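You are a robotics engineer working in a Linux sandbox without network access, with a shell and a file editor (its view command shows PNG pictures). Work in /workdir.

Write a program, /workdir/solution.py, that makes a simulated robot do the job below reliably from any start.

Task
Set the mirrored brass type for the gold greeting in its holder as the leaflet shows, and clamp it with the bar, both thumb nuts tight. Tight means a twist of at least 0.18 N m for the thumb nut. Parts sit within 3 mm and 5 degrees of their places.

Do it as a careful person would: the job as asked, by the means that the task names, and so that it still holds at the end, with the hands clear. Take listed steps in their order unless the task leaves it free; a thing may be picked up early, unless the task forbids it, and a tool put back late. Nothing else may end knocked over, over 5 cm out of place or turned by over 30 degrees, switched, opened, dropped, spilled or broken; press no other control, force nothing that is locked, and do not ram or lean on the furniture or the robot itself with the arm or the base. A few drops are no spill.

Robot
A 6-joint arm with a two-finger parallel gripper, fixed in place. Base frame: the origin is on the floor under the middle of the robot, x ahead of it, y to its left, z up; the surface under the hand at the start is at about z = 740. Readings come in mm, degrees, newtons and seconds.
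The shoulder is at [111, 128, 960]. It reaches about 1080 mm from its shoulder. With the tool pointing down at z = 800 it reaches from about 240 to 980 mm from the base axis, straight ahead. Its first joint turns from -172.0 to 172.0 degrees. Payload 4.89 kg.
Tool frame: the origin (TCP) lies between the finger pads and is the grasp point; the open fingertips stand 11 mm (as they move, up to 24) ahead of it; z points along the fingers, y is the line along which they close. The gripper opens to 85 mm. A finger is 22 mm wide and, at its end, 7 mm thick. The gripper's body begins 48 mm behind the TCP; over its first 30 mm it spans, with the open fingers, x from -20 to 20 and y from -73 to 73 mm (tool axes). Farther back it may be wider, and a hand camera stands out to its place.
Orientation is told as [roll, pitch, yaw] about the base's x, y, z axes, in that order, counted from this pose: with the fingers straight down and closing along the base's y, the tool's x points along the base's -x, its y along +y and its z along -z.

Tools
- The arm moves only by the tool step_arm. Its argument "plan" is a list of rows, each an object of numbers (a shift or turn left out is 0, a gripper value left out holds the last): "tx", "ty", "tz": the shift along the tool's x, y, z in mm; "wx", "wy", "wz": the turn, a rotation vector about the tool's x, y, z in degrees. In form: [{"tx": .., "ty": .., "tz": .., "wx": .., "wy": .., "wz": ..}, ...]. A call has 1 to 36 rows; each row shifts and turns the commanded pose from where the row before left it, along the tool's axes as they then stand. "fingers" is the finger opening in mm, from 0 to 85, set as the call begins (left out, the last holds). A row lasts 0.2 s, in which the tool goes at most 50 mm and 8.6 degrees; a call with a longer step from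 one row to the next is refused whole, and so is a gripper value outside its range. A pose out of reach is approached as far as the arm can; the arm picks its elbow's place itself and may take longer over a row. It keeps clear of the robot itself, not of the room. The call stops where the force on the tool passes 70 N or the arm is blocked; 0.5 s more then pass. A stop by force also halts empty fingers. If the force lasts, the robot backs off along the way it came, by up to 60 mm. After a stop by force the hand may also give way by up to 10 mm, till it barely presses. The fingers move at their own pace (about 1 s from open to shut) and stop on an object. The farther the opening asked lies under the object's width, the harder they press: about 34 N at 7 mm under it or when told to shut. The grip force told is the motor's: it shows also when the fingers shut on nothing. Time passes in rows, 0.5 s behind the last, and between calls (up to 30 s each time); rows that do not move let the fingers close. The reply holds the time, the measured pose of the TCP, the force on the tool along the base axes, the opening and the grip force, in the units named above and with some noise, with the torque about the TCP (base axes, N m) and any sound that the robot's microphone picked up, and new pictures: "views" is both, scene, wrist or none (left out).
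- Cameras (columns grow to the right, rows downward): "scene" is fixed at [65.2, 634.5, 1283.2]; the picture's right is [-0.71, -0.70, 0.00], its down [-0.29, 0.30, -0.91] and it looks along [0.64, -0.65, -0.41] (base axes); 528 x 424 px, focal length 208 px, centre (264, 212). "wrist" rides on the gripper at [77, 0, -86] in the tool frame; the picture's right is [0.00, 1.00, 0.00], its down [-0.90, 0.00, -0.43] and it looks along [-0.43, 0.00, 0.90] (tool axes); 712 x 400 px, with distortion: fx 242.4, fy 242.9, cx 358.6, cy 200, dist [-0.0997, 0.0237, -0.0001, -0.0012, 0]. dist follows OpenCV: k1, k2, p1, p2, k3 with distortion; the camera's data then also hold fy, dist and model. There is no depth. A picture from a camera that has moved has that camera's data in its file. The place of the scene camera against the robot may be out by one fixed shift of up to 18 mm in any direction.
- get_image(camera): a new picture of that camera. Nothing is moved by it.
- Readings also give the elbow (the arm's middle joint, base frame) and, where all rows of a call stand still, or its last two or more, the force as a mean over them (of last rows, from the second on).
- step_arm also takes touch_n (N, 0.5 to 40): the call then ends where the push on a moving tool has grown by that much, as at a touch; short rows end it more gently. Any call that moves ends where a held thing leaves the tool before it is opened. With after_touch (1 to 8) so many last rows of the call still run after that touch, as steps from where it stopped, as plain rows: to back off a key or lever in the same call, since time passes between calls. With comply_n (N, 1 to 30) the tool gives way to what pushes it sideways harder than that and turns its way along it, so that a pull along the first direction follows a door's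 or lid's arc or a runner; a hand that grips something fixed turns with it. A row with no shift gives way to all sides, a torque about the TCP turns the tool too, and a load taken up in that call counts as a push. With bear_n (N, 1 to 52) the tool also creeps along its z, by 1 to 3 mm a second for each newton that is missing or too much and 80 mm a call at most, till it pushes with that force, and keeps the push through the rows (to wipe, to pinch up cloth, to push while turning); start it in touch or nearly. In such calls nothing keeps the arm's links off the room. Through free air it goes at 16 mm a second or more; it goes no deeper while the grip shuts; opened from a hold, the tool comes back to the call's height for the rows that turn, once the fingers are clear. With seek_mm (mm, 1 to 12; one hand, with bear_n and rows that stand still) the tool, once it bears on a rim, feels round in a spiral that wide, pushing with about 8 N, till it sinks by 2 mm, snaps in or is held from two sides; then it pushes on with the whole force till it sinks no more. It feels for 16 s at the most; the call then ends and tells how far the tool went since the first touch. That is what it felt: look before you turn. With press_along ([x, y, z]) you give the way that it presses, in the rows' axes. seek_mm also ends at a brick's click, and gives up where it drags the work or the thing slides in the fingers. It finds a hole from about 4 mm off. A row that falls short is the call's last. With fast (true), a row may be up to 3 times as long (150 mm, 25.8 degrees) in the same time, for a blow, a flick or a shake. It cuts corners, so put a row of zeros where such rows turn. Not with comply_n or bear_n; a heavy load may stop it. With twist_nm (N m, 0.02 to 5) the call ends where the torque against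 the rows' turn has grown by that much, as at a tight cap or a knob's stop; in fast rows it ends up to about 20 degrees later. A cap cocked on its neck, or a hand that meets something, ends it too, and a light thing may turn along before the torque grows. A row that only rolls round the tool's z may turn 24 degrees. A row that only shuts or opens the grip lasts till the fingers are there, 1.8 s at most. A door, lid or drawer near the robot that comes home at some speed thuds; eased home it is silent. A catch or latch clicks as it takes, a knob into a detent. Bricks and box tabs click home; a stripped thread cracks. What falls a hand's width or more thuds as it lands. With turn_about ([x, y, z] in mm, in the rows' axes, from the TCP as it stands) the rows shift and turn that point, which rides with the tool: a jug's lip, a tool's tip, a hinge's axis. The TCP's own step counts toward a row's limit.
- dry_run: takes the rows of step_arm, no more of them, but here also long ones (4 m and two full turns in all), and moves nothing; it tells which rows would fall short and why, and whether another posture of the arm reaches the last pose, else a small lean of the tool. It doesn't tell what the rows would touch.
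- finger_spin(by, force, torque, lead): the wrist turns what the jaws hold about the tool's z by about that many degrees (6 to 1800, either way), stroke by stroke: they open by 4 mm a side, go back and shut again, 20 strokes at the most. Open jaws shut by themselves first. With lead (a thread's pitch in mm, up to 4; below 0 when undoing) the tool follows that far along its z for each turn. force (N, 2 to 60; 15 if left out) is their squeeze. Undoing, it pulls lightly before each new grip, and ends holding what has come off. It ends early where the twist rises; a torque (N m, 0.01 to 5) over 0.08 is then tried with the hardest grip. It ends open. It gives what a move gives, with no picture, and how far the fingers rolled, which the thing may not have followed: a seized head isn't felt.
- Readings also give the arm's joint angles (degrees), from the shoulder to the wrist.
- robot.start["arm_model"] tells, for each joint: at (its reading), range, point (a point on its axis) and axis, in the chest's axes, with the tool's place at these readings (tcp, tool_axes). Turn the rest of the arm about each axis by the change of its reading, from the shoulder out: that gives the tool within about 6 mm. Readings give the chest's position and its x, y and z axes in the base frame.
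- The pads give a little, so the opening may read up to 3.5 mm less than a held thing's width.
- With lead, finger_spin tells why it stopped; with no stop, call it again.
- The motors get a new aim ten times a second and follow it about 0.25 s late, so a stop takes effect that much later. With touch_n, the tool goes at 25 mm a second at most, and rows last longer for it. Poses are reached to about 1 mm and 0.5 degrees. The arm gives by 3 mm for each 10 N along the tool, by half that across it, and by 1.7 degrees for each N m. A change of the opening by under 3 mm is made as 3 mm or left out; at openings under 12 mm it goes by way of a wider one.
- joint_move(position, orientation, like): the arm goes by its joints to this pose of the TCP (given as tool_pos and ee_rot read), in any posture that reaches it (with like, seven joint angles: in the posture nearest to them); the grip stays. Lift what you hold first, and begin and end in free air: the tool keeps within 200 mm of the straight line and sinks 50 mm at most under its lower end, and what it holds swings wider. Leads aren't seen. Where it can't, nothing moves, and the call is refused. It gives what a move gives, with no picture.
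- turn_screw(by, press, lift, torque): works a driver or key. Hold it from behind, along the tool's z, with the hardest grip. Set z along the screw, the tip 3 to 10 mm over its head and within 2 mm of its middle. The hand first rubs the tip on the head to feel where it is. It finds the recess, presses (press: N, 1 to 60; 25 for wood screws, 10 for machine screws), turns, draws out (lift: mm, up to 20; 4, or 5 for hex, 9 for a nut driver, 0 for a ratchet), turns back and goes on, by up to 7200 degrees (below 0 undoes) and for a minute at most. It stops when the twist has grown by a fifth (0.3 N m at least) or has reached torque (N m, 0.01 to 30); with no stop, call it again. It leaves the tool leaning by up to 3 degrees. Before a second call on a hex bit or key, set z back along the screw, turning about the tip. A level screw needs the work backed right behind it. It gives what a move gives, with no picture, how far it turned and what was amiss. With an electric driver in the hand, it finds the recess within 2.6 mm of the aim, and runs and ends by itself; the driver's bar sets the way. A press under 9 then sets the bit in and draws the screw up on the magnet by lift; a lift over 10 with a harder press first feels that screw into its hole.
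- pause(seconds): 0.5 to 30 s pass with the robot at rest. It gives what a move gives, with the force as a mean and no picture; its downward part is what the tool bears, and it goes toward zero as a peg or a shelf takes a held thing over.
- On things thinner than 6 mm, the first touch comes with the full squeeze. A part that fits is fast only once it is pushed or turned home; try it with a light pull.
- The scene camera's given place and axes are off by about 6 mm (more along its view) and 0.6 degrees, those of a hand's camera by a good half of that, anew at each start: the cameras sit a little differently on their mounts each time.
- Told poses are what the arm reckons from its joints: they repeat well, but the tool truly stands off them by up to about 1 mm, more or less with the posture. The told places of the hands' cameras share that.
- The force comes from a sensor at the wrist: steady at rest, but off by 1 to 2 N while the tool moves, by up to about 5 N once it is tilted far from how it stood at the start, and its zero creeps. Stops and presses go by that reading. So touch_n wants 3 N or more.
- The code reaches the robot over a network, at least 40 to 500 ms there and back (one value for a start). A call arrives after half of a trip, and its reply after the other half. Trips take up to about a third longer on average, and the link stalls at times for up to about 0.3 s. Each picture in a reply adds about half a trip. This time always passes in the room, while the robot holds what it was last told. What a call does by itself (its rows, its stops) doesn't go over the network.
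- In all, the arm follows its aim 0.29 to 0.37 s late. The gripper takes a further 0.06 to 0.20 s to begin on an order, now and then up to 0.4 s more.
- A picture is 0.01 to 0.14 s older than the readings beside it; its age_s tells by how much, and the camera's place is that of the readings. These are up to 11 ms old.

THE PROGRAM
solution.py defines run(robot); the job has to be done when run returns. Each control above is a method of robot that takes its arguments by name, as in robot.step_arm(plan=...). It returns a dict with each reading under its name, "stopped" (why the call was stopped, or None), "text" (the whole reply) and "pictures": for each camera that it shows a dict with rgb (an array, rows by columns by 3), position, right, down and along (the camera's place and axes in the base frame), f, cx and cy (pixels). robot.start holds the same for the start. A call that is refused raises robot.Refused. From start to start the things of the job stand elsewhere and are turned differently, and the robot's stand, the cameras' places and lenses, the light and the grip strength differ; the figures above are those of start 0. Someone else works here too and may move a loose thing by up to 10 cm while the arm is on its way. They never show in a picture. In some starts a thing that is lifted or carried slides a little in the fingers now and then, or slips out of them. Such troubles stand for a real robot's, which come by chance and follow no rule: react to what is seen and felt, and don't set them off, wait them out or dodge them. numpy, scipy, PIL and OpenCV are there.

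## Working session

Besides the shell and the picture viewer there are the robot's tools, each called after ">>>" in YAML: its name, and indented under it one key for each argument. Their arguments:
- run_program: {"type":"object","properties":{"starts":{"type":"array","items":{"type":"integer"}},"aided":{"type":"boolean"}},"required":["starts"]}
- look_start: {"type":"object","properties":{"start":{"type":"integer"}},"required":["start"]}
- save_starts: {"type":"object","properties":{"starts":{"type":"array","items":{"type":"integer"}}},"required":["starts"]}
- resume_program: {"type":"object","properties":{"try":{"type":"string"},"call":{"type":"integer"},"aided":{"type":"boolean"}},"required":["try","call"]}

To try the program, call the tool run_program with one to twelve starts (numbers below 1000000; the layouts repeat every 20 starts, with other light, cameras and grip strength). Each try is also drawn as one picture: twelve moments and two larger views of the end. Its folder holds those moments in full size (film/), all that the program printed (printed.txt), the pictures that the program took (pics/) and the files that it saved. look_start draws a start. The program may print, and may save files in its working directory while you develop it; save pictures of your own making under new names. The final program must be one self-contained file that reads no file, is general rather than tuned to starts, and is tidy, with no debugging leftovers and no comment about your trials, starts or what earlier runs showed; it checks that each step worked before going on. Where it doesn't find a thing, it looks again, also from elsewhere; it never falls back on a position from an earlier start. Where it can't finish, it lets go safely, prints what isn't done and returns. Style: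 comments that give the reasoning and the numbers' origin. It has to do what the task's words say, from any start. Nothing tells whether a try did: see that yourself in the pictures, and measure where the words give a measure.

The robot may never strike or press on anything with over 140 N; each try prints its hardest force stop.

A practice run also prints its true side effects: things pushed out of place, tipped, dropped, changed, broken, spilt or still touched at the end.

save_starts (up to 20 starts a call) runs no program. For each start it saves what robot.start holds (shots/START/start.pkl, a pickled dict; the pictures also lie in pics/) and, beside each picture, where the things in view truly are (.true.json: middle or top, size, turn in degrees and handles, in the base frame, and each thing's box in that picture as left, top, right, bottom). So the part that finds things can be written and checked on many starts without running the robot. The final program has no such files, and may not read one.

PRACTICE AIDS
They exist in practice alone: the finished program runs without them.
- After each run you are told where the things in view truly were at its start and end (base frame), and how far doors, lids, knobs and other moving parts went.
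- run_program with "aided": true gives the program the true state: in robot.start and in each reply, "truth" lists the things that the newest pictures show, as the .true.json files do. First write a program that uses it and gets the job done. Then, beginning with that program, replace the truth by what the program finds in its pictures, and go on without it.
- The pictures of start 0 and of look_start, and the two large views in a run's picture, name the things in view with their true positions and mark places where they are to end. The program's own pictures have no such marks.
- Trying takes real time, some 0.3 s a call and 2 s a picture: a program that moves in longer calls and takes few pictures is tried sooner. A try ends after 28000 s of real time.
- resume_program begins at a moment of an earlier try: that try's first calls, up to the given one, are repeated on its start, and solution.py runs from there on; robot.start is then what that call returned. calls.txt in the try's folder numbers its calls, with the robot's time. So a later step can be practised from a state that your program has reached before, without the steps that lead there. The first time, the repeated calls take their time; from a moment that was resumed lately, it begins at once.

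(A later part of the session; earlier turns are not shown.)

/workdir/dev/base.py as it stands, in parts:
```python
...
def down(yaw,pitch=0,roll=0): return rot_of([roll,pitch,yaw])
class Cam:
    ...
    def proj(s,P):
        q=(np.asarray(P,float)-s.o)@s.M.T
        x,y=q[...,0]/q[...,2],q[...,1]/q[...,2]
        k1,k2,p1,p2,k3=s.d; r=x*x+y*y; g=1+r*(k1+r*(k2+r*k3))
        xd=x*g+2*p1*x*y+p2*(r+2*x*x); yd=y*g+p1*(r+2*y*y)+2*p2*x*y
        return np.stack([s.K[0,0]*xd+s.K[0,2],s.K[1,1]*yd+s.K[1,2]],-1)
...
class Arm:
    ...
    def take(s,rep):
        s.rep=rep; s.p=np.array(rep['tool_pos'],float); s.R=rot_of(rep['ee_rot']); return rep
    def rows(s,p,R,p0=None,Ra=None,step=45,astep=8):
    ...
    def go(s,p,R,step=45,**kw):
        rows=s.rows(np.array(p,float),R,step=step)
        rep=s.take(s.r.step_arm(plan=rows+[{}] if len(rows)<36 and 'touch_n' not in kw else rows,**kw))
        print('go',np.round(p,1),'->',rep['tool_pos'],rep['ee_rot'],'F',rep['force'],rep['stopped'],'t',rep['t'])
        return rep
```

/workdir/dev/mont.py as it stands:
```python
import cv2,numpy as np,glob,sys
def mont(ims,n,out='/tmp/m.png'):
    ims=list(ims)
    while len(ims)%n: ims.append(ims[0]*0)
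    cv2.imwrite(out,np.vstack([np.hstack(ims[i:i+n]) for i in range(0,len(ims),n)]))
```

View /tmp/m.png

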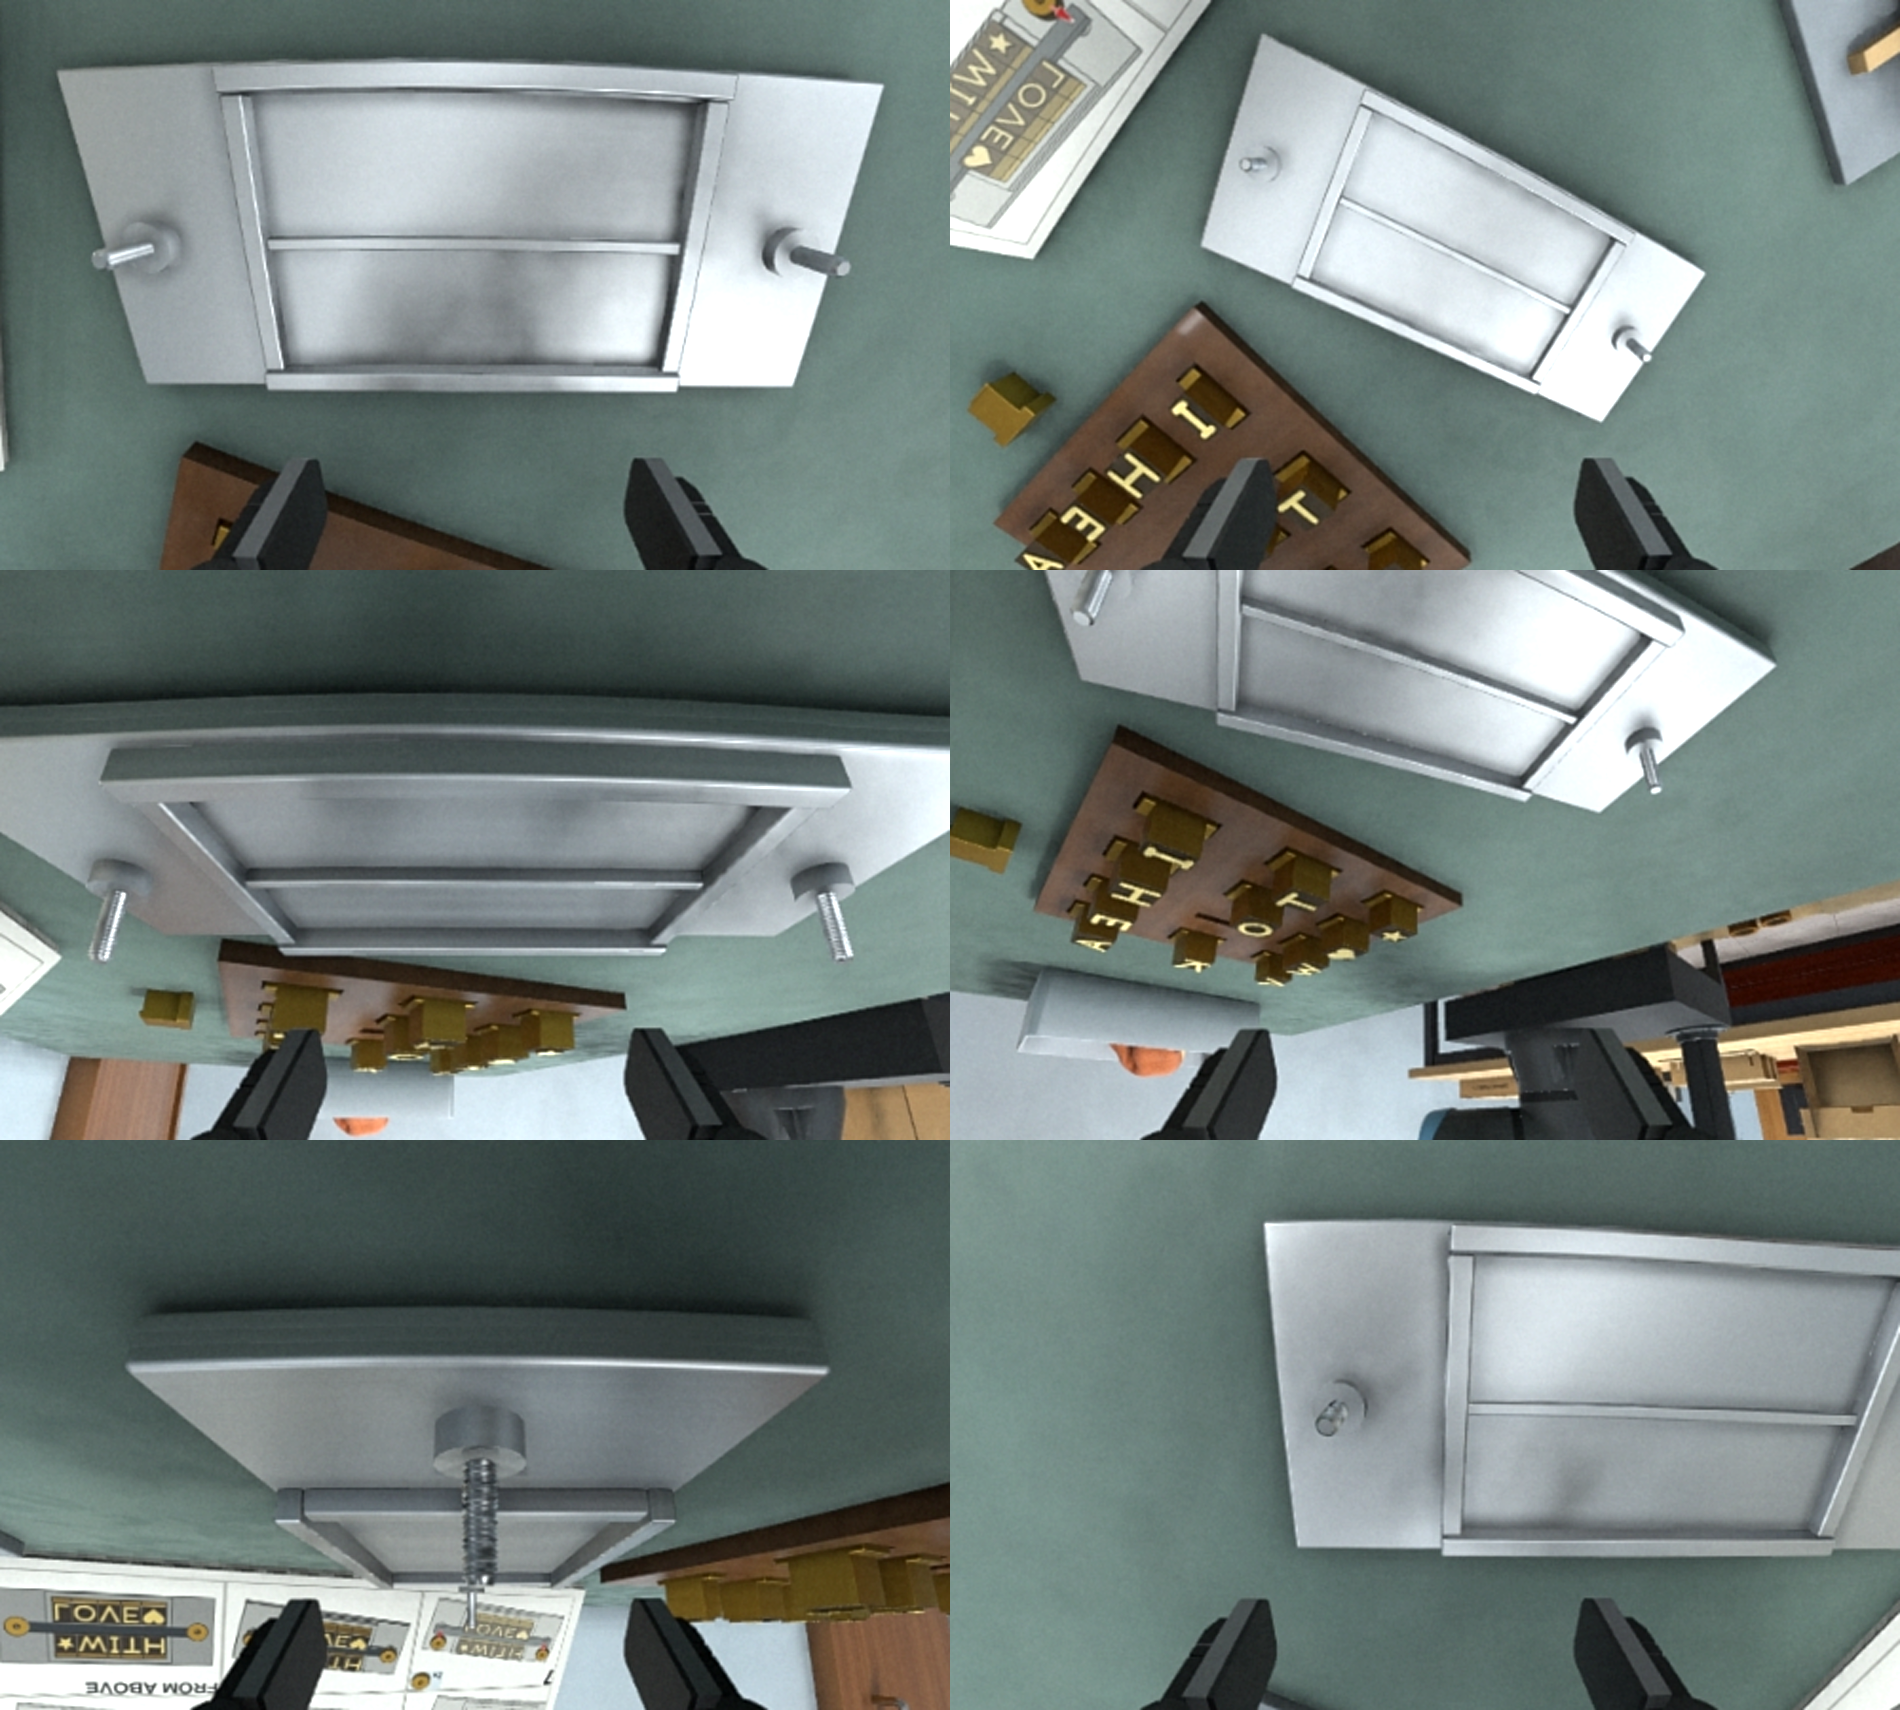

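View /tmp/m2.png

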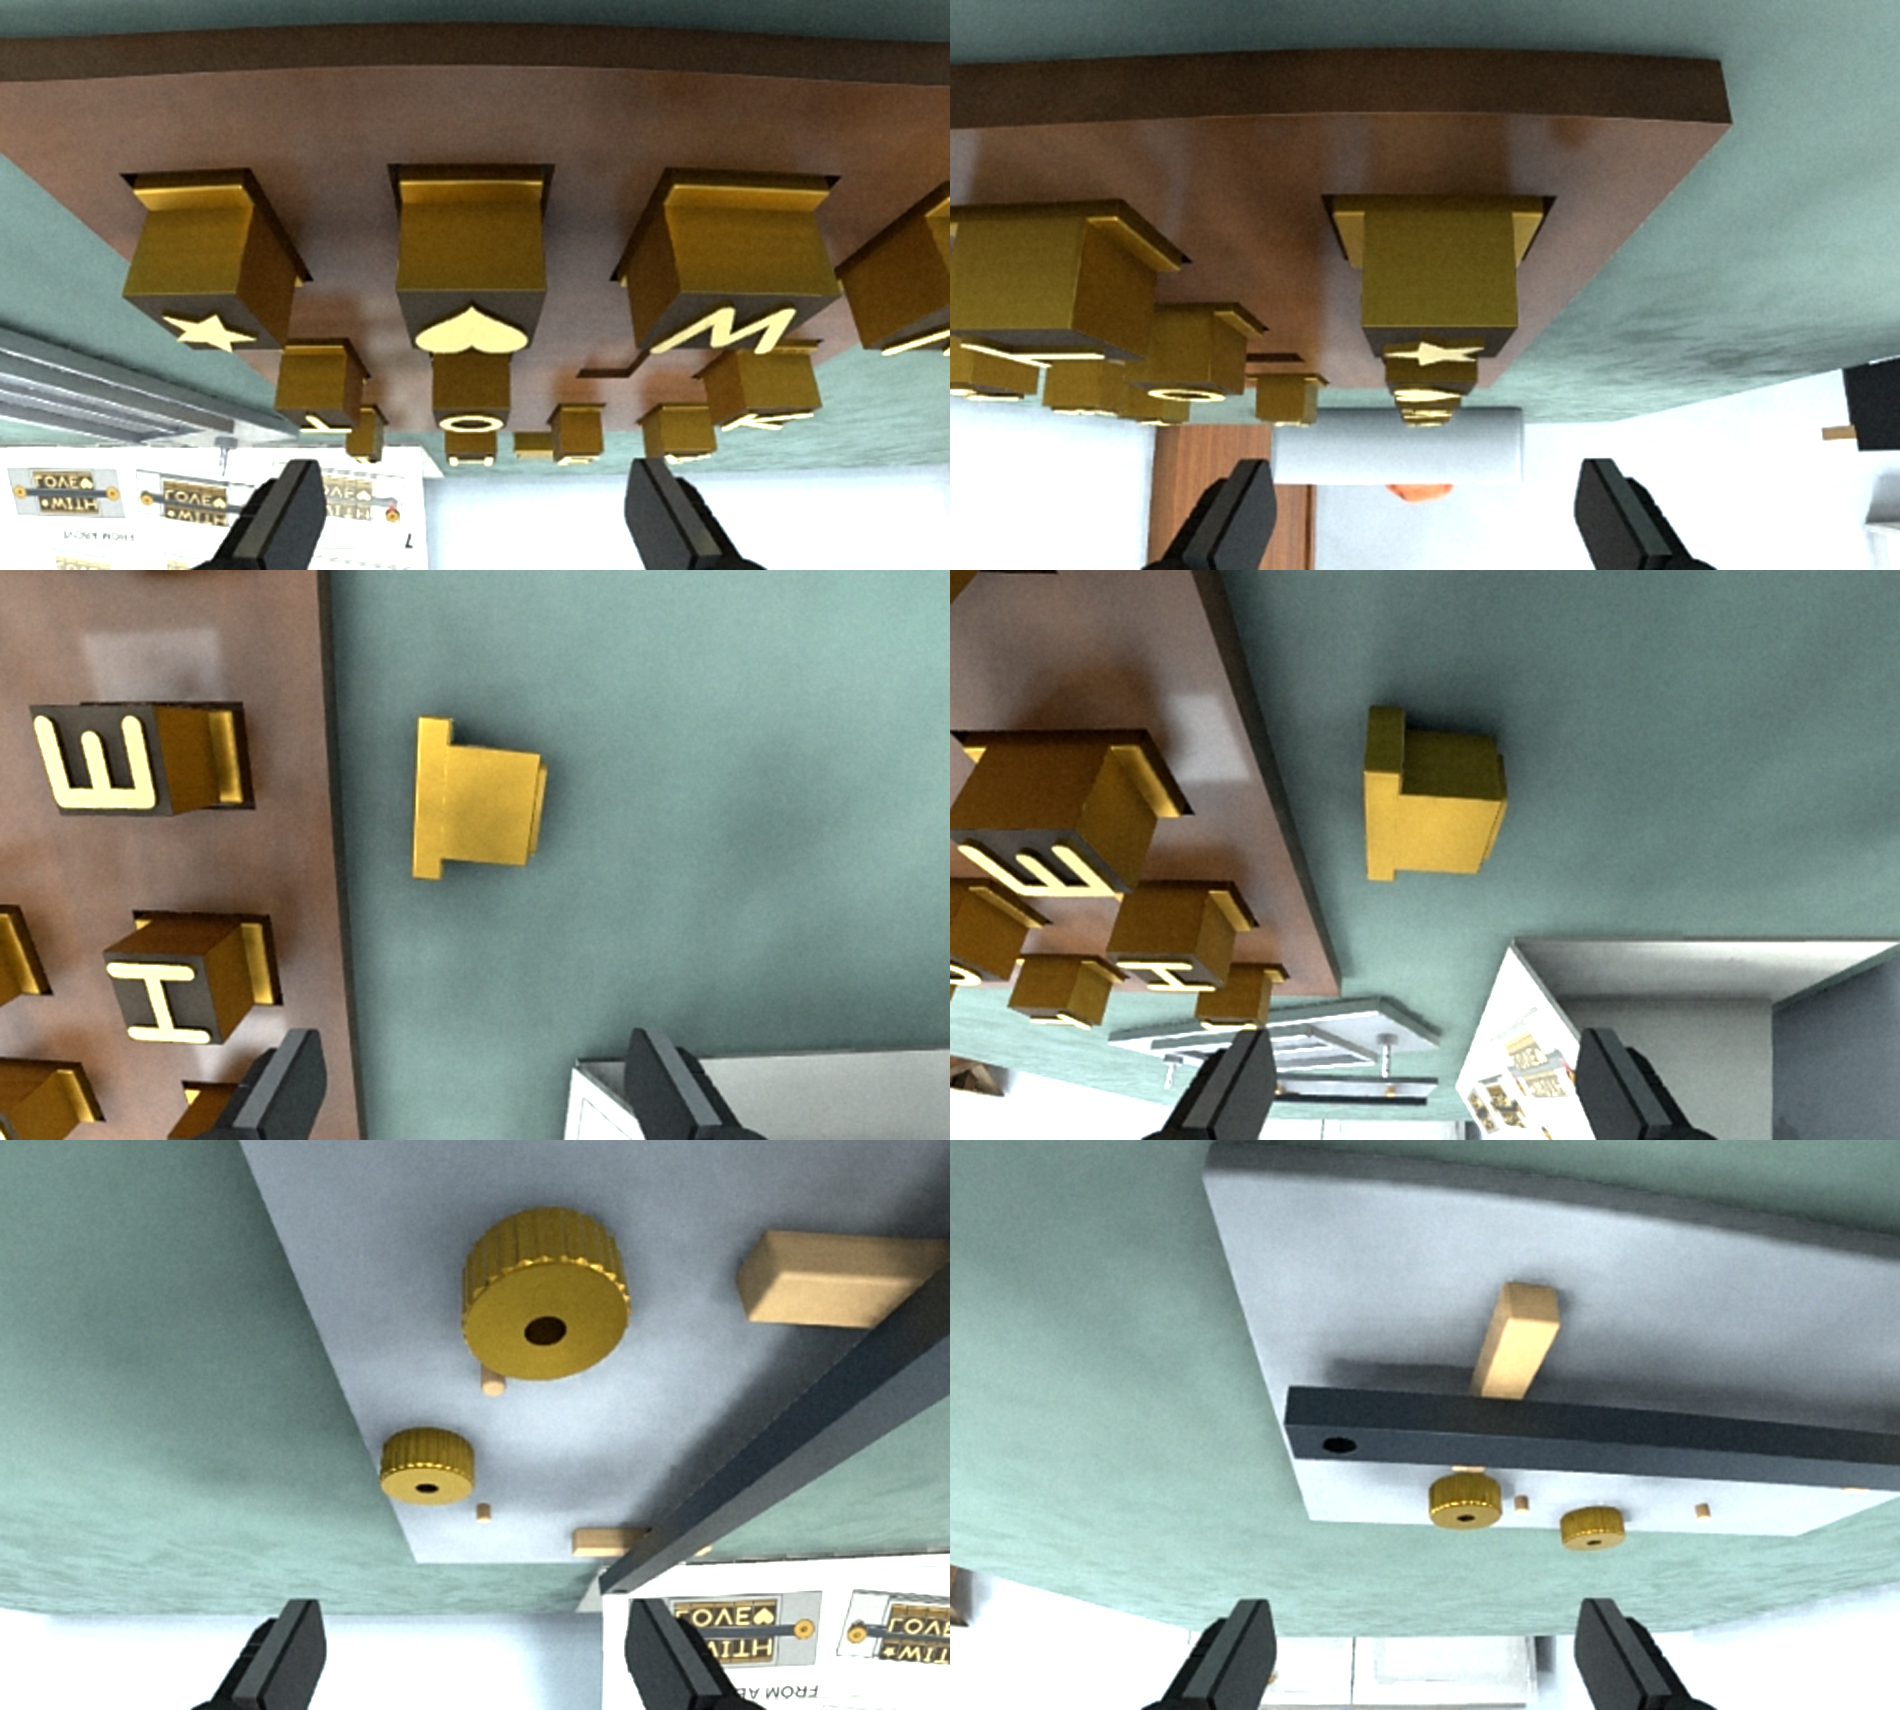

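```bash
cd /workdir/dev && cat > load.py <<'EOF'
from base import *
import glob,os
from mont import mont
def load(run,n,cam='wrist'):
    d=glob.glob(f'/workdir/runs/{run:03d}_*')[0]
    p=json.load(open(f'{d}/pics/{n:03d}_{cam}.json')); p['rgb']=cv2.imread(f'{d}/pics/{n:03d}_{cam}.png')[:,:,::-1].copy()
    return p
def rect(c,x,y,yaw,z,hw,hh,s):
    u,v=np.meshgrid((np.arange(int(2*hw*s))+.5)/s-hw,hh-(np.arange(int(2*hh*s))+.5)/s)
    a=np.radians(yaw); P=np.stack([x+u*np.cos(a)-v*np.sin(a),y+u*np.sin(a)+v*np.cos(a),0*u+z],-1)
    m=c.proj(P).astype(np.float32)
    return cv2.remap(c.rgb,m[...,0],m[...,1],cv2.INTER_CUBIC)
def grid(im,hw,hh,s,step=10):
    im=im.copy()
    for u in np.arange(-(hw//step)*step,hw,step):
        for v in np.arange(-(hh//step)*step,hh,step):
            cv2.circle(im,(int((u+hw)*s),int((hh-v)*s)),2 if (u%50 or v%50) else 4,(255,0,0),-1)
    return im
EOF
python3 -c "
from load import *
ims=[grid(rect(Cam(load(5,n)),613,-282,23,z,135,60,5),135,60,5)[:,:,::-1] for n,z in ((7,750),(3,750))]
mont(ims,1)
print({k:v for k,v in load(5,7).items() if k!='rgb'})
"
```

```text
{'position': [620.8, -300.4, 899.0], 'right': [-0.9195, -0.3931, 0.003], 'down': [-0.3533, 0.8296, 0.4324], 'along': [-0.1724, 0.3966, -0.9017], 'f': 242.4, 'cx': 358.6, 'cy': 200.0, 'fy': 242.9, 'dist': [-0.0997, 0.0237, -0.0001, -0.0012, 0], 'model': 'radial', 'age_s': 0.026}
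```

View /tmp/m.png

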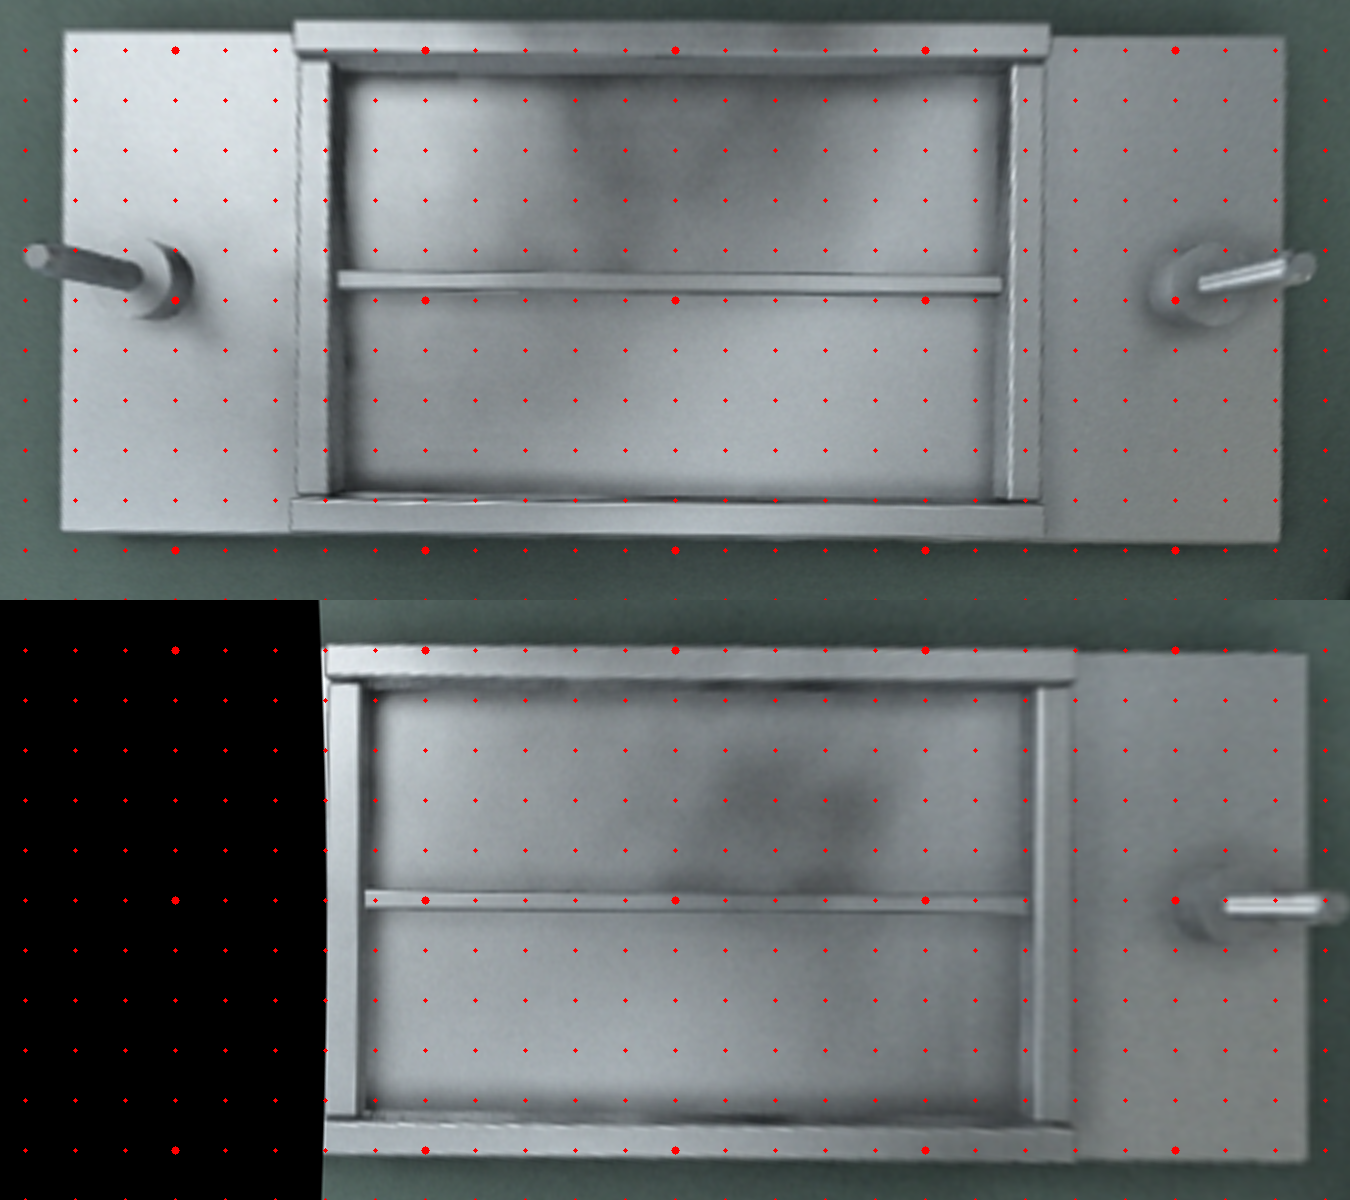

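```bash
cd /workdir/dev && cat > dims.py <<'EOF'
from load import *
from scipy.optimize import least_squares
from scipy.ndimage import map_coordinates
import copy
def corr(c,h):
    d=copy.copy(c); d.o=c.o+h[:3]@c.M; d.M=Rot.from_rotvec(h[3:6],degrees=True).as_matrix()@c.M
    if len(h)>6:
        d.K=c.K.copy(); d.K[0,0]*=1+h[6]/100; d.K[1,1]*=1+h[6]/100; d.d=c.d.copy(); d.d[0]+=h[7]/100
    return d
def seg(a,b,n,m=0.06):
    a=np.array(a,float);b=np.array(b,float); t=np.linspace(m,1-m,n)[:,None]
    return a+(b-a)*t,np.tile((b-a)/np.linalg.norm(b-a),(n,1))
def circ(c,r,n):
    a=np.arange(n)*2*np.pi/n
    return np.array(c)+r*np.c_[np.cos(a),np.sin(a),0*a],np.c_[-np.sin(a),np.cos(a),0*a]
def sil(c,r,z0,z1,eye,n):
    d=eye[:2]-np.array(c[:2]); L=np.linalg.norm(d); a=np.arctan2(d[1],d[0]); b=np.arccos(min(1,r/L))
    o=[seg([c[0]+r*np.cos(a+s*b),c[1]+r*np.sin(a+s*b),z0],[c[0]+r*np.cos(a+s*b),c[1]+r*np.sin(a+s*b),z1],n,.15) for s in(1,-1)]
    return np.vstack([o[0][0],o[1][0]]),np.vstack([o[0][1],o[1][1]])
def hidden(P,eye,boxes,eps=.3):
    d=eye-P; d/=np.linalg.norm(d,axis=1)[:,None]; d[np.abs(d)<1e-9]=1e-9
    h=np.zeros(len(P),bool)
    for lo,hi in boxes:
        t0=(np.array(lo)+eps-P)/d;t1=(np.array(hi)-eps-P)/d
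        a=np.minimum(t0,t1).max(1);b=np.maximum(t0,t1).min(1)
        h|=(b>a)&(b>0)
    return h
def Rz(a):
    a=np.radians(a); return np.array([[np.cos(a),-np.sin(a),0],[np.sin(a),np.cos(a),0],[0,0,1]])
def measure(img,uv,n,R,thr=3):
    t=np.arange(-R-1,R+1.01,.25); tg=np.c_[-n[:,1],n[:,0]]
    prof=0
    for s in(-1,0,1):
        q=(uv[:,None]+t[None,:,None]*n[:,None]+s*tg[:,None]).astype(np.float32)
        prof=prof+cv2.remap(img,q[...,0],q[...,1],cv2.INTER_CUBIC)/3
    g=np.linalg.norm(prof[:,4:]-prof[:,:-4],axis=2); t=t[2:-2]
    pk=np.zeros_like(g,bool); pk[:,1:-1]=(g[:,1:-1]>g[:,:-2])&(g[:,1:-1]>=g[:,2:])
    sc=g*pk*np.exp(-.5*(t/(R*.6))**2)
    i=np.clip(sc.argmax(1),1,len(t)-2); k=np.arange(len(i))
    a,b,c=g[k,i-1],g[k,i],g[k,i+1]
    off=t[i]+.25*.5*(a-c)/np.minimum(a-2*b+c,-1e-6)
    return off,(b>thr)&pk[k,i]
def fit(cams,model,par,free,sched,draw=None,thr=8):
    names=list(free)
    imgs=[cv2.GaussianBlur(c.rgb.astype(np.float32),(0,0),.6) for c in cams]
    def geom(par,c):
        c=corr(c,np.array([par[f'h{i}'] for i in range(8)]))
        return c,model(par,c.o)
    for R,fr in sched:
        obs=[]
        for c0,img in zip(cams,imgs):
            c,(P,T,vis)=geom(par,c0)
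            uv=c.proj(P); t=c.proj(P+.1*T)-uv; t/=np.linalg.norm(t,axis=1)[:,None]+1e-9; n=np.c_[-t[:,1],t[:,0]]
            q=(P-c.o)@c.M.T
            ok=vis&(q[:,2]>20)&(np.hypot(q[:,0],q[:,1])<1.9*q[:,2])&(uv[:,0]>5)&(uv[:,0]<706)&(uv[:,1]>5)&((uv[:,1]<235)|((uv[:,1]<330)&(np.abs(uv[:,0]-358)<70)))
            if not ok.any(): obs.append((ok,np.zeros((0,2)),np.zeros((0,2))));continue
            off,g=measure(img,uv[ok],n[ok],R,thr); idx=np.where(ok)[0][g]
            obs.append((idx,uv[idx]+off[g,None]*n[idx],n[idx]))
        nm=[k for k in names if fr is None or k in fr]
        def res(x):
            p=dict(par); p.update(zip(nm,x)); r=[]
            for c0,(idx,m,n) in zip(cams,obs):
                c,(P,T,_)=geom(p,c0); r.append(((c.proj(P[idx])-m)*n).sum(1))
            return np.concatenate(r+[1e-2*(x-x0)])
        x0=np.array([par[k] for k in nm],float)
        s=least_squares(res,x0,loss='cauchy',f_scale=R*.15,diff_step=None,max_nfev=15)
        par=dict(par); par.update(zip(nm,s.x))
        print(R,len(s.fun),'med',np.median(np.abs(s.fun)).round(3))
    print({k:round(float(par[k]),2) for k in names})
    if draw:
        o=[]
        for c0 in cams:
            c,(P,T,vis)=geom(par,c0); im=cv2.resize(c.rgb[:,:,::-1],None,fx=2,fy=2,interpolation=cv2.INTER_CUBIC)
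            for u in c.proj(P[vis]):
                if np.abs(u).max()<2000: cv2.circle(im,(int((u[0]*2+.5)*16),int((u[1]*2+.5)*16)),14,(0,0,255),-1,cv2.LINE_AA,4)
            o.append(im[:560,200:1220])
        mont([o[i] for i in draw],2)
    return par
def holder(p,eye):
    o=np.array([p['x'],p['y'],740.]);R=Rz(p['yaw']); e=(eye-o)@R
    L,W,t,xi,xo,yi,yo,hw,dv,hd,sx,cr,ch,sr,sh=[p[k] for k in 'L W t xi xo yi yo hw dv hd sx cr ch sr sh'.split()]
    E=[];B=[((-L,-W,0),(L,W,t)),((-xi,-dv,0),(xi,dv,hd))]
    for s in(1,-1):
        E+=[seg((s*L,-W,t),(s*L,W,t),24),seg((xo,s*W,t),(L,s*W,t),12),seg((-xo,s*W,t),(-L,s*W,t),12)]
        E+=[seg((-xo,s*yo,hw),(xo,s*yo,hw),24),seg((-xi,s*yi,hw),(xi,s*yi,hw),24),seg((s*xi,-yi,hw),(s*xi,yi,hw),16),seg((s*xo,-yo,hw),(s*xo,yo,hw),16)]
        E+=[seg((-xi,s*dv,hd),(xi,s*dv,hd),24)]
        E+=[circ((s*sx,0,ch),cr,16),circ((s*sx,0,sh),sr,10),sil((s*sx,0),sr,ch,sh,e,8),sil((s*sx,0),cr,t,ch,e,3)]
        B+=[((-xo,min(s*yi,s*yo),0),(xo,max(s*yi,s*yo),hw)),((min(s*xi,s*xo),-yo,0),(max(s*xi,s*xo),yo,hw))]
    P=np.vstack([a for a,b in E]);T=np.vstack([b for a,b in E])
    return P@R.T+o,T@R.T,~hidden(P,e,B)
if __name__=='__main__':
    cams=[Cam(load(5,n)) for n in (3,7,11,15,18,22,26)]
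    par=dict(x=613,y=-282,yaw=23,L=125,W=52,t=10,xi=66.5,xo=73.5,yi=43,yo=50,hw=16,dv=1.5,hd=14,sx=103,cr=7.5,ch=17,sr=3,sh=40,**{f'h{i}':0. for i in range(8)})
    par.update(h0=0,h1=-3,h2=-3)
    pose=['x','y','yaw']+[f'h{i}' for i in range(6)]
    par=fit(cams,holder,par,[k for k in par if k not in('h6','h7')],[(10,pose),(8,pose),(6,pose),(4,pose),(4,None),(3,None),(3,None),(2,None),(2,None)],draw=[1,3,5,6])
    pickle.dump(par,open('holder7.pkl','wb'))
EOF
time python3 dims.py
```

```text
10 2527 med 1.257
8 2516 med 1.126
6 2480 med 1.012
4 2432 med 0.863
4 2441 med 0.443
3 2442 med 0.404
3 2446 med 0.41
2 2362 med 0.354
2 2352 med 0.342
{'x': 612.9, 'y': -283.07, 'yaw': 22.73, 'L': 124.13, 'W': 51.29, 't': 11.29, 'xi': 66.51, 'xo': 72.14, 'yi': 43.72, 'yo': 49.81, 'hw': 17.5, 'dv': 1.34, 'hd': 14.69, 'sx': 104.39, 'cr': 7.88, 'ch': 18.85, 'sr': 2.59, 'sh': 39.7, 'h0': -1.71, 'h1': -1.93, 'h2': -5.03, 'h3': -0.19, 'h4': -0.43, 'h5': 0.04}
real	0m22.062s
user	0m30.064s
sys	0m0.336s
```

View /tmp/m.png

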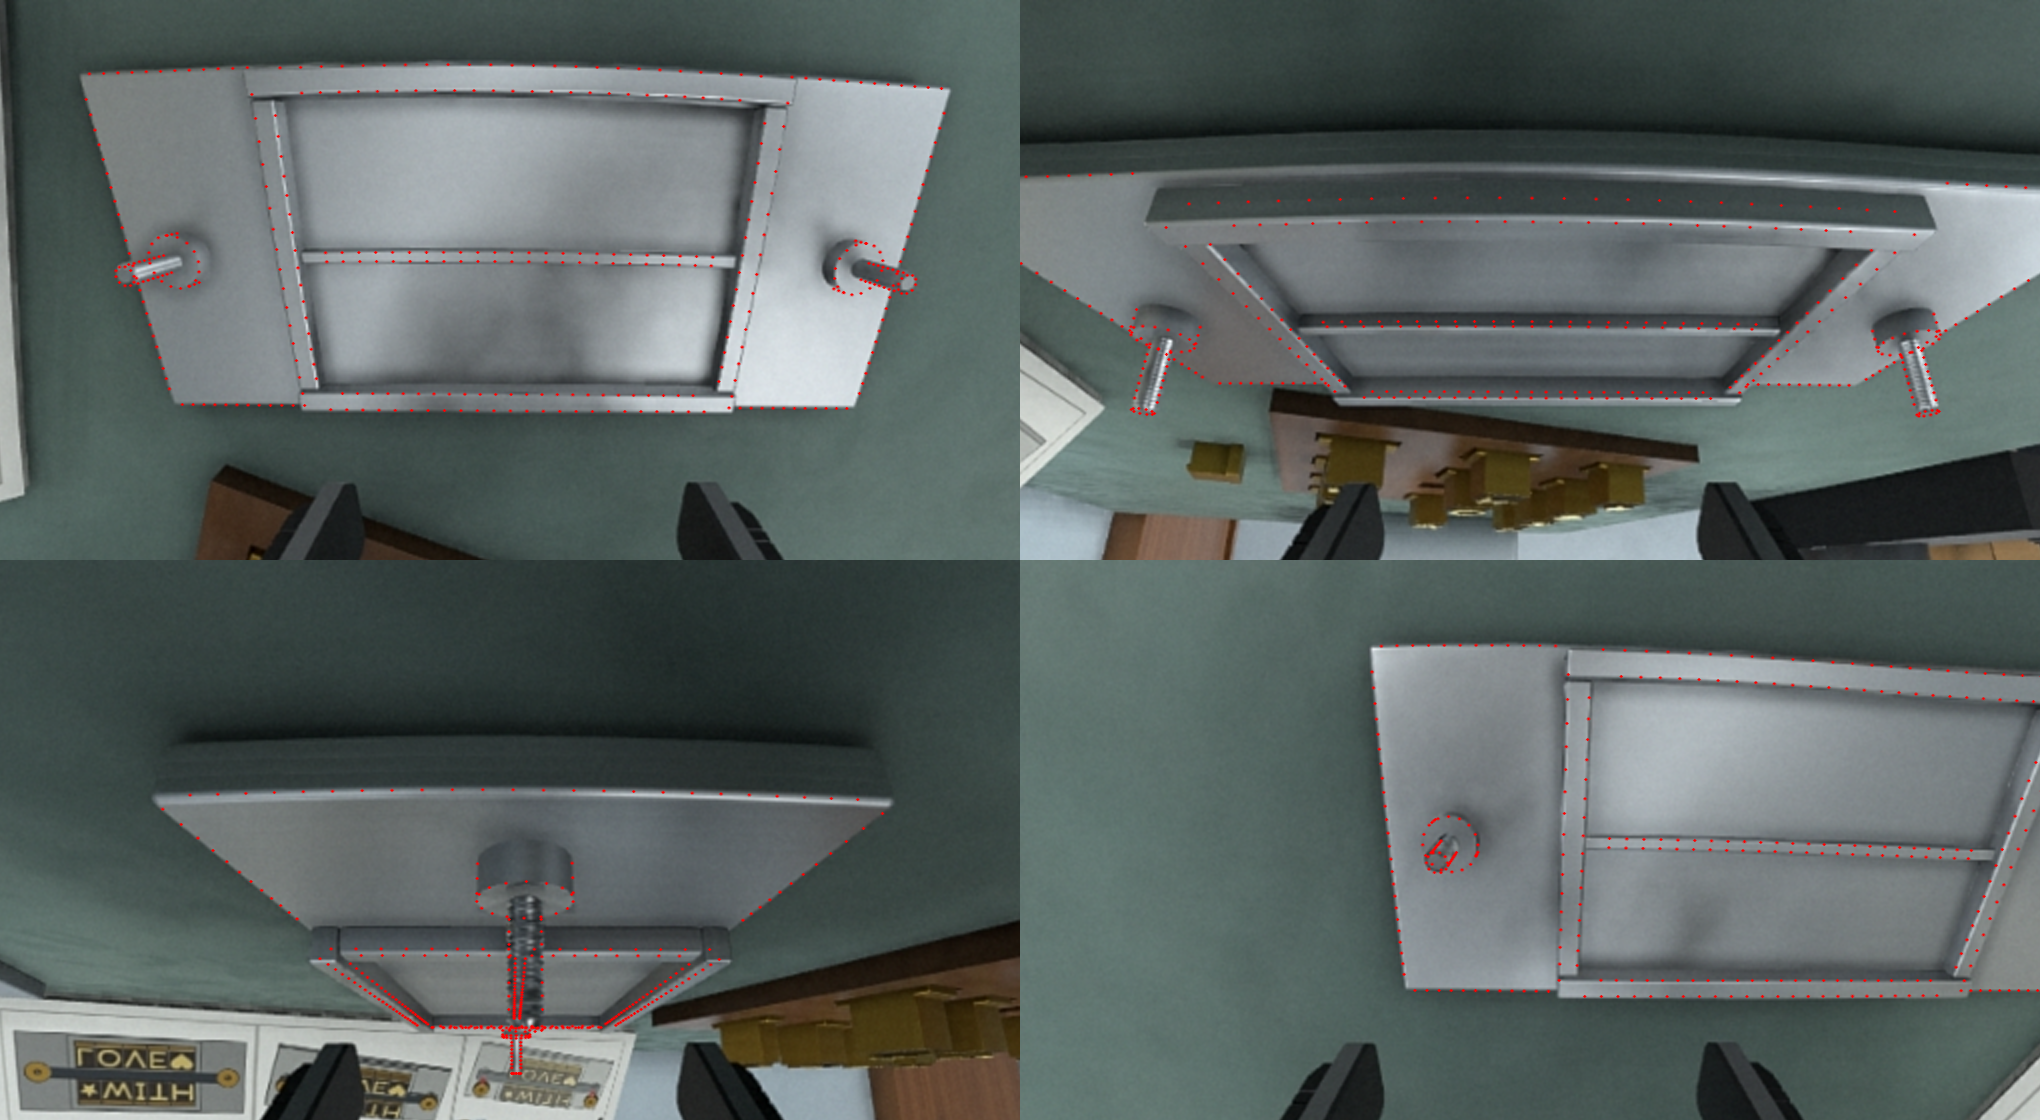

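```bash
cd /workdir/dev && cat > ex4.py <<'EOF'
def run(robot):
    a=Arm(robot)
    c=np.array([598,29.]); yaw=-98
    ex=np.array([np.cos(np.radians(yaw)),np.sin(np.radians(yaw))]); ey=np.array([-ex[1],ex[0]])
    def view(P,yaw,pitch,dist,up=18):
        R=down(yaw,pitch)
        ang=np.radians(25.5-up)
        d=R@np.array([-np.sin(ang),0,np.cos(ang)])
        cam=np.array(P,float)-d*dist
        tcp=cam-R@np.array([77,0,-86.])
        a.r.step_arm(plan=a.rows(tcp,R)+[{},{}])
        a.take(a.r.step_arm(plan=[{}],views='wrist'))
        print(np.round(tcp,1),a.rep['tool_pos'],a.rep['ee_rot'])
    a.go([600,29,900],down(-8))
    for v in(-82,0,82):
        for u in(60,-60):
            view([*(c+ex*u+ey*v),779],-8,0,118,up=22)
    for y,p,d in((-8,0,200),(82,0,200),(-98,0,200),(-140,0,200),(-50,25,230),(40,-20,200),(120,0,160)):
        a.go([600,29,900],down((y+a.rep['ee_rot'][2])/2))
        view([*c,779],y,p,d,up=12)
EOF
cat base.py ex4.py > ../solution.py
```

```text
(no output)
```

>>> run_program:
  starts: [6]
  aided: true

```text
start 6: the program ran to its end; ended at 67 s after 34 calls; force stops 0; side effects: none; picture: runs/006_start6/film.png
truly, at the start (base frame, mm): type holder middle [683.0, -271.0, 760.0], turned 86.0 degrees; brass star block middle [504.0, -48.0, 763.0], turned -98.0 degrees; letter w block middle [521.0, 71.0, 763.0], turned -98.0 degrees; letter i block middle [666.0, -72.0, 763.0], turned -98.0 degrees; letter t block middle [585.0, -60.0, 763.0], turned -98.0 degrees; letter h block middle [674.0, -12.0, 763.0], turned -98.0 degrees; letter l block middle [602.0, 59.0, 763.0], turned -98.0 degrees; letter o block middle [593.0, -1.0, 763.0], turned -98.0 degrees; letter v block middle [530.0, 130.0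, 763.0], turned -98.0 degrees; letter e block middle [683.0, 47.0, 763.0], turned -98.0 degrees; brass heart block middle [512.0, 11.0, 763.0], turned -98.0 degrees; clamp bar middle [610.0, -488.0, 764.0], turned 6.0 degrees; thumb nut middle [732.0, -566.0, 755.0], turned 136.0 degrees; letter k block middle [611.0, 118.0, 763.0], turned -98.0 degrees; type board middle [598.0, 29.0, 746.0], turned -98.0 degrees; letter a block middle [692.0, 106.0, 763.0], turned -98.0 degrees
truly, at the end (base frame, mm): type holder middle [683.0, -271.0, 760.0], turned 86.0 degrees; brass star block middle [504.0, -48.0, 763.0], turned -98.0 degrees; letter w block middle [521.0, 71.0, 763.0], turned -98.0 degrees; letter i block middle [666.0, -72.0, 763.0], turned -98.0 degrees; letter t block middle [585.0, -60.0, 763.0], turned -98.0 degrees; letter h block middle [674.0, -12.0, 763.0], turned -98.0 degrees; letter l block middle [602.0, 59.0, 763.0], turned -98.0 degrees; letter o block middle [593.0, -1.0, 763.0], turned -98.0 degrees; letter v block middle [530.0, 130.0, 763.0], turned -98.0 degrees; letter e block middle [683.0, 47.0, 763.0], turned -98.0 degrees; brass heart block middle [512.0, 11.0, 763.0], turned -98.0 degrees; clamp bar middle [610.0, -488.0, 764.0], turned 6.0 degrees; letter k block middle [611.0, 118.0, 763.0], turned -98.0 degrees; type board middle [598.0, 29.0, 746.0], turned -98.0 degrees; letter a block middle [692.0, 106.0, 763.0], turned -98.0 degrees; garment tub middle [530.0, 465.0, 782.0], turned 0.0 degrees
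go [600  29 900] -> [599.5, 28.5, 900.0] [0.2, 0.0, -7.9] F [0.0, 0.9, 0.3] None t 1.9
[577.6 -28.7 810.8] [578.1, -28.7, 811.4] [-0.3, -0.1, -8.4]
[594.3  90.1 810.8] [593.5, 90.3, 810.5] [0.0, 0.1, -8.0]
[658.8 -40.1 810.8] [659.3, -40.3, 811.1] [0.0, 0.1, -8.0]
[675.5  78.7 810.8] [675.2, 79.0, 810.6] [0.0, 0.1, -8.0]
[740.  -51.5 810.8] [740.3, -51.2, 811.1] [0.2, -0.3, -8.0]
[756.7  67.3 810.8] [755.9, 67.1, 810.4] [-0.2, 0.1, -8.0]
go [600  29 900] -> [600.2, 28.8, 899.8] [0.0, 0.0, -8.0] F [0.1, 0.6, 0.2] None t 24.2
[628.   24.8 887.5] [628.2, 24.9, 887.5] [-0.1, 0.0, -8.0]
go [600  29 900] -> [599.9, 28.7, 900.1] [-0.1, -0.2, 37.0] F [0.8, -0.1, 0.2] None t 29.5
[602.2  59.  887.5] [602.2, 58.6, 887.8] [-0.1, 0.0, 82.0]
go [600  29 900] -> [600.1, 28.5, 899.5] [0.3, 0.2, -7.6] F [-0.1, 0.1, 0.7] None t 37.0
[593.8  -1.  887.5] [593.6, -1.2, 887.7] [0.0, -0.3, -98.1]
go [600  29 900] -> [600.5, 29.7, 900.2] [-0.2, 0.2, -119.2] F [0.0, 0.0, 0.5] None t 43.9
[574.8   9.5 887.5] [574.5, 9.1, 887.2] [-0.1, -0.1, -139.9]
go [600  29 900] -> [600.0, 29.7, 899.7] [-0.1, -0.2, -94.9] F [0.0, 0.2, 0.2] None t 49.7
[649.  -31.7 893.9] [649.1, -32.5, 894.3] [0.1, 25.0, -50.2]
go [600  29 900] -> [599.4, 29.0, 899.8] [0.0, -0.2, -4.9] F [1.1, 0.0, -0.4] None t 56.4
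[591.4  23.5 891.3] [591.4, 23.1, 891.9] [0.0, -19.7, 40.0]
go [600  29 900] -> [600.5, 29.0, 899.9] [-0.2, -0.3, 79.9] F [0.1, -0.2, 0.4] None t 62.9
[578.2  63.3 848.6] [577.6, 63.5, 848.4] [0.0, 0.0, 120.2]
```

```bash
cd /workdir/dev && cat > gly.py <<'EOF'
from dims import *
names=['star','heart','W','V','T','O','L','K','I','H','E','A']
Wd=dict(star=25,heart=30,W=36,V=27,T=26,O=29,L=21,K=32,I=15,H=28,E=23,A=31)
pos={n:np.array([90-60*(i%4),-82+82*(i//4),0.]) for i,n in enumerate(names)}
fs=sorted(glob.glob('/workdir/runs/006_start6/pics/*wrist.png'))[1:]
cams=[Cam(load(6,int(f[-13:-10]))) for f in fs]
x=np.r_[598,29,-98,779,np.zeros(8)]
def place(x,n): return np.array([x[0],x[1],x[3]])+Rz(x[2])@pos[n]
S=8
def patch(c,x,n,hw=20,hh=18):
    p=place(x,n); return rect(c,p[0],p[1],x[2],p[2],hw,hh,S).astype(np.float32)
def seen(c,x,n):
    u=c.proj(place(x,n)+np.array([[20,20,0],[-20,20,0],[20,-20,0],[-20,-20,0]]))
    return (u[:,0]>3).all() and (u[:,0]<708).all() and (u[:,1]>3).all() and (u[:,1]<238).all()
def bright(p): return p[...,1]*.5+p[...,2]*.5
if __name__=='__main__':
    cen={n:np.zeros(2) for n in names}
    for it in range(4):
        obs=[]
        for k,c0 in enumerate(cams):
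            c=corr(c0,x[4:])
            for n in names:
                if not seen(c,x,n): continue
                b=bright(patch(c,x,n)); hi=np.percentile(b,95); m=(b>hi*.68).astype(np.uint8)
                N,lab,st,ce=cv2.connectedComponentsWithStats(m); i=1+st[1:,4].argmax()
                q=np.array([(ce[i,0]+.5)/S-20,18-(ce[i,1]+.5)/S,0])
                obs.append((k,n,c.proj(place(x,n)+Rz(x[2])@q)))
        def res(z):
            xx=z[:12]; cc=z[12:].reshape(-1,2); C=[corr(c,xx[4:]) for c in cams]
            r=[C[k].proj(place(xx,n)+Rz(xx[2])@np.r_[cc[names.index(n)],0])-u for k,n,u in obs]
            sym=[cc[names.index(n)][0]*3 for n in 'star heart W V T O I H A'.split()]+[cc[names.index(n)][1]*3 for n in 'OIHE']
            return np.r_[np.ravel(r),sym,xx[10:12]*PR]
        import sys; PR=float(sys.argv[1])
        s=least_squares(res,np.r_[x,np.ravel([cen[n] for n in names])],loss='soft_l1',f_scale=.3)
        x=s.x[:12]; cen=dict(zip(names,s.x[12:].reshape(-1,2)))
        print(len(obs),np.median(np.abs(s.fun)).round(3),np.sqrt(np.mean(s.fun**2)).round(3),x.round(2))
    print({n:c.round(2).tolist() for n,c in cen.items()})
    r=s.fun[:2*len(obs)].reshape(-1,2); ks=np.array([o[0] for o in obs])
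    for k in range(len(cams)): print(k,(ks==k).sum(),r[ks==k].mean(0).round(2),r[ks==k].std(0).round(2))
    np.save('x6.npy',x)
    ims=[]
    for n in names:
        i=names.index(n); k=(i//4)*2+(i%4)//2
        im=np.clip(patch(corr(cams[k],x[4:]),x,n)*1.2,0,255).astype(np.uint8)[:,:,::-1]
        im=np.ascontiguousarray(im)
        for u in range(-15,20,5):
            for v in range(-15,20,5): cv2.circle(im,(int((u+20)*S),int((18-v)*S)),2 if u or v else 4,(0,0,255),-1)
        ims.append(im)
    mont(ims,4)
EOF
python3 gly.py 0.01 | head -4;python3 gly.py 100
```

```text
64 0.082 0.159 [ 5.9791e+02  2.9000e+01 -9.8330e+01  7.7933e+02  7.4000e-01 -4.8800e+00
 -5.7600e+00  5.4000e-01 -5.0000e-01 -4.0000e-02 -1.1000e-01 -1.0000e-02]
73 0.085 0.152 [ 5.9791e+02  2.8990e+01 -9.8310e+01  7.7934e+02  7.3000e-01 -4.8800e+00
 -5.6700e+00  5.4000e-01 -5.0000e-01 -3.0000e-02 -2.3000e-01  8.0000e-02]
64 0.084 0.16 [ 5.9791e+02  2.9010e+01 -9.8330e+01  7.7933e+02  7.4000e-01 -4.8500e+00
 -5.9200e+00  5.3000e-01 -5.0000e-01 -4.0000e-02 -0.0000e+00 -0.0000e+00]
73 0.095 0.163 [ 5.9789e+02  2.9020e+01 -9.8310e+01  7.7929e+02  7.9000e-01 -4.8700e+00
 -5.8400e+00  5.2000e-01 -4.8000e-01 -3.0000e-02 -0.0000e+00  0.0000e+00]
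73 0.091 0.162 [ 5.9789e+02  2.9020e+01 -9.8310e+01  7.7929e+02  7.9000e-01 -4.8600e+00
 -5.8400e+00  5.2000e-01 -4.8000e-01 -3.0000e-02 -0.0000e+00  0.0000e+00]
73 0.09 0.161 [ 5.9789e+02  2.9020e+01 -9.8310e+01  7.7929e+02  7.9000e-01 -4.8600e+00
 -5.8400e+00  5.2000e-01 -4.8000e-01 -3.0000e-02 -0.0000e+00  0.0000e+00]
{'star': [-0.04, 0.02], 'heart': [-0.04, 2.62], 'W': [0.02, -0.23], 'V': [0.04, 0.83], 'T': [-0.04, 4.34], 'O': [0.03, -0.01], 'L': [3.6, -3.48], 'K': [2.64, -0.28], 'I': [0.01, 0.02], 'H': [-0.0, 0.01], 'E': [1.85, -0.03], 'A': [0.02, -1.32]}
0 4 [-0.08  0.15] [0.07 0.07]
1 3 [-0.29 -0.  ] [0.03 0.04]
2 4 [-0.25 -0.08] [0.13 0.07]
3 3 [0.14 0.08] [0.02 0.06]
4 4 [-0.2  -0.05] [0.21 0.02]
5 3 [-0.03 -0.08] [0.2  0.03]
6 8 [0.09 0.  ] [0.09 0.14]
7 6 [-0.06  0.24] [0.1  0.04]
8 6 [0.11 0.1 ] [0.11 0.11]
9 8 [-0.14 -0.11] [0.18 0.11]
10 9 [ 0.13 -0.05] [0.06 0.09]
11 9 [ 0.13 -0.03] [0.14 0.11]
12 6 [ 0.18 -0.02] [0.2  0.07]
```

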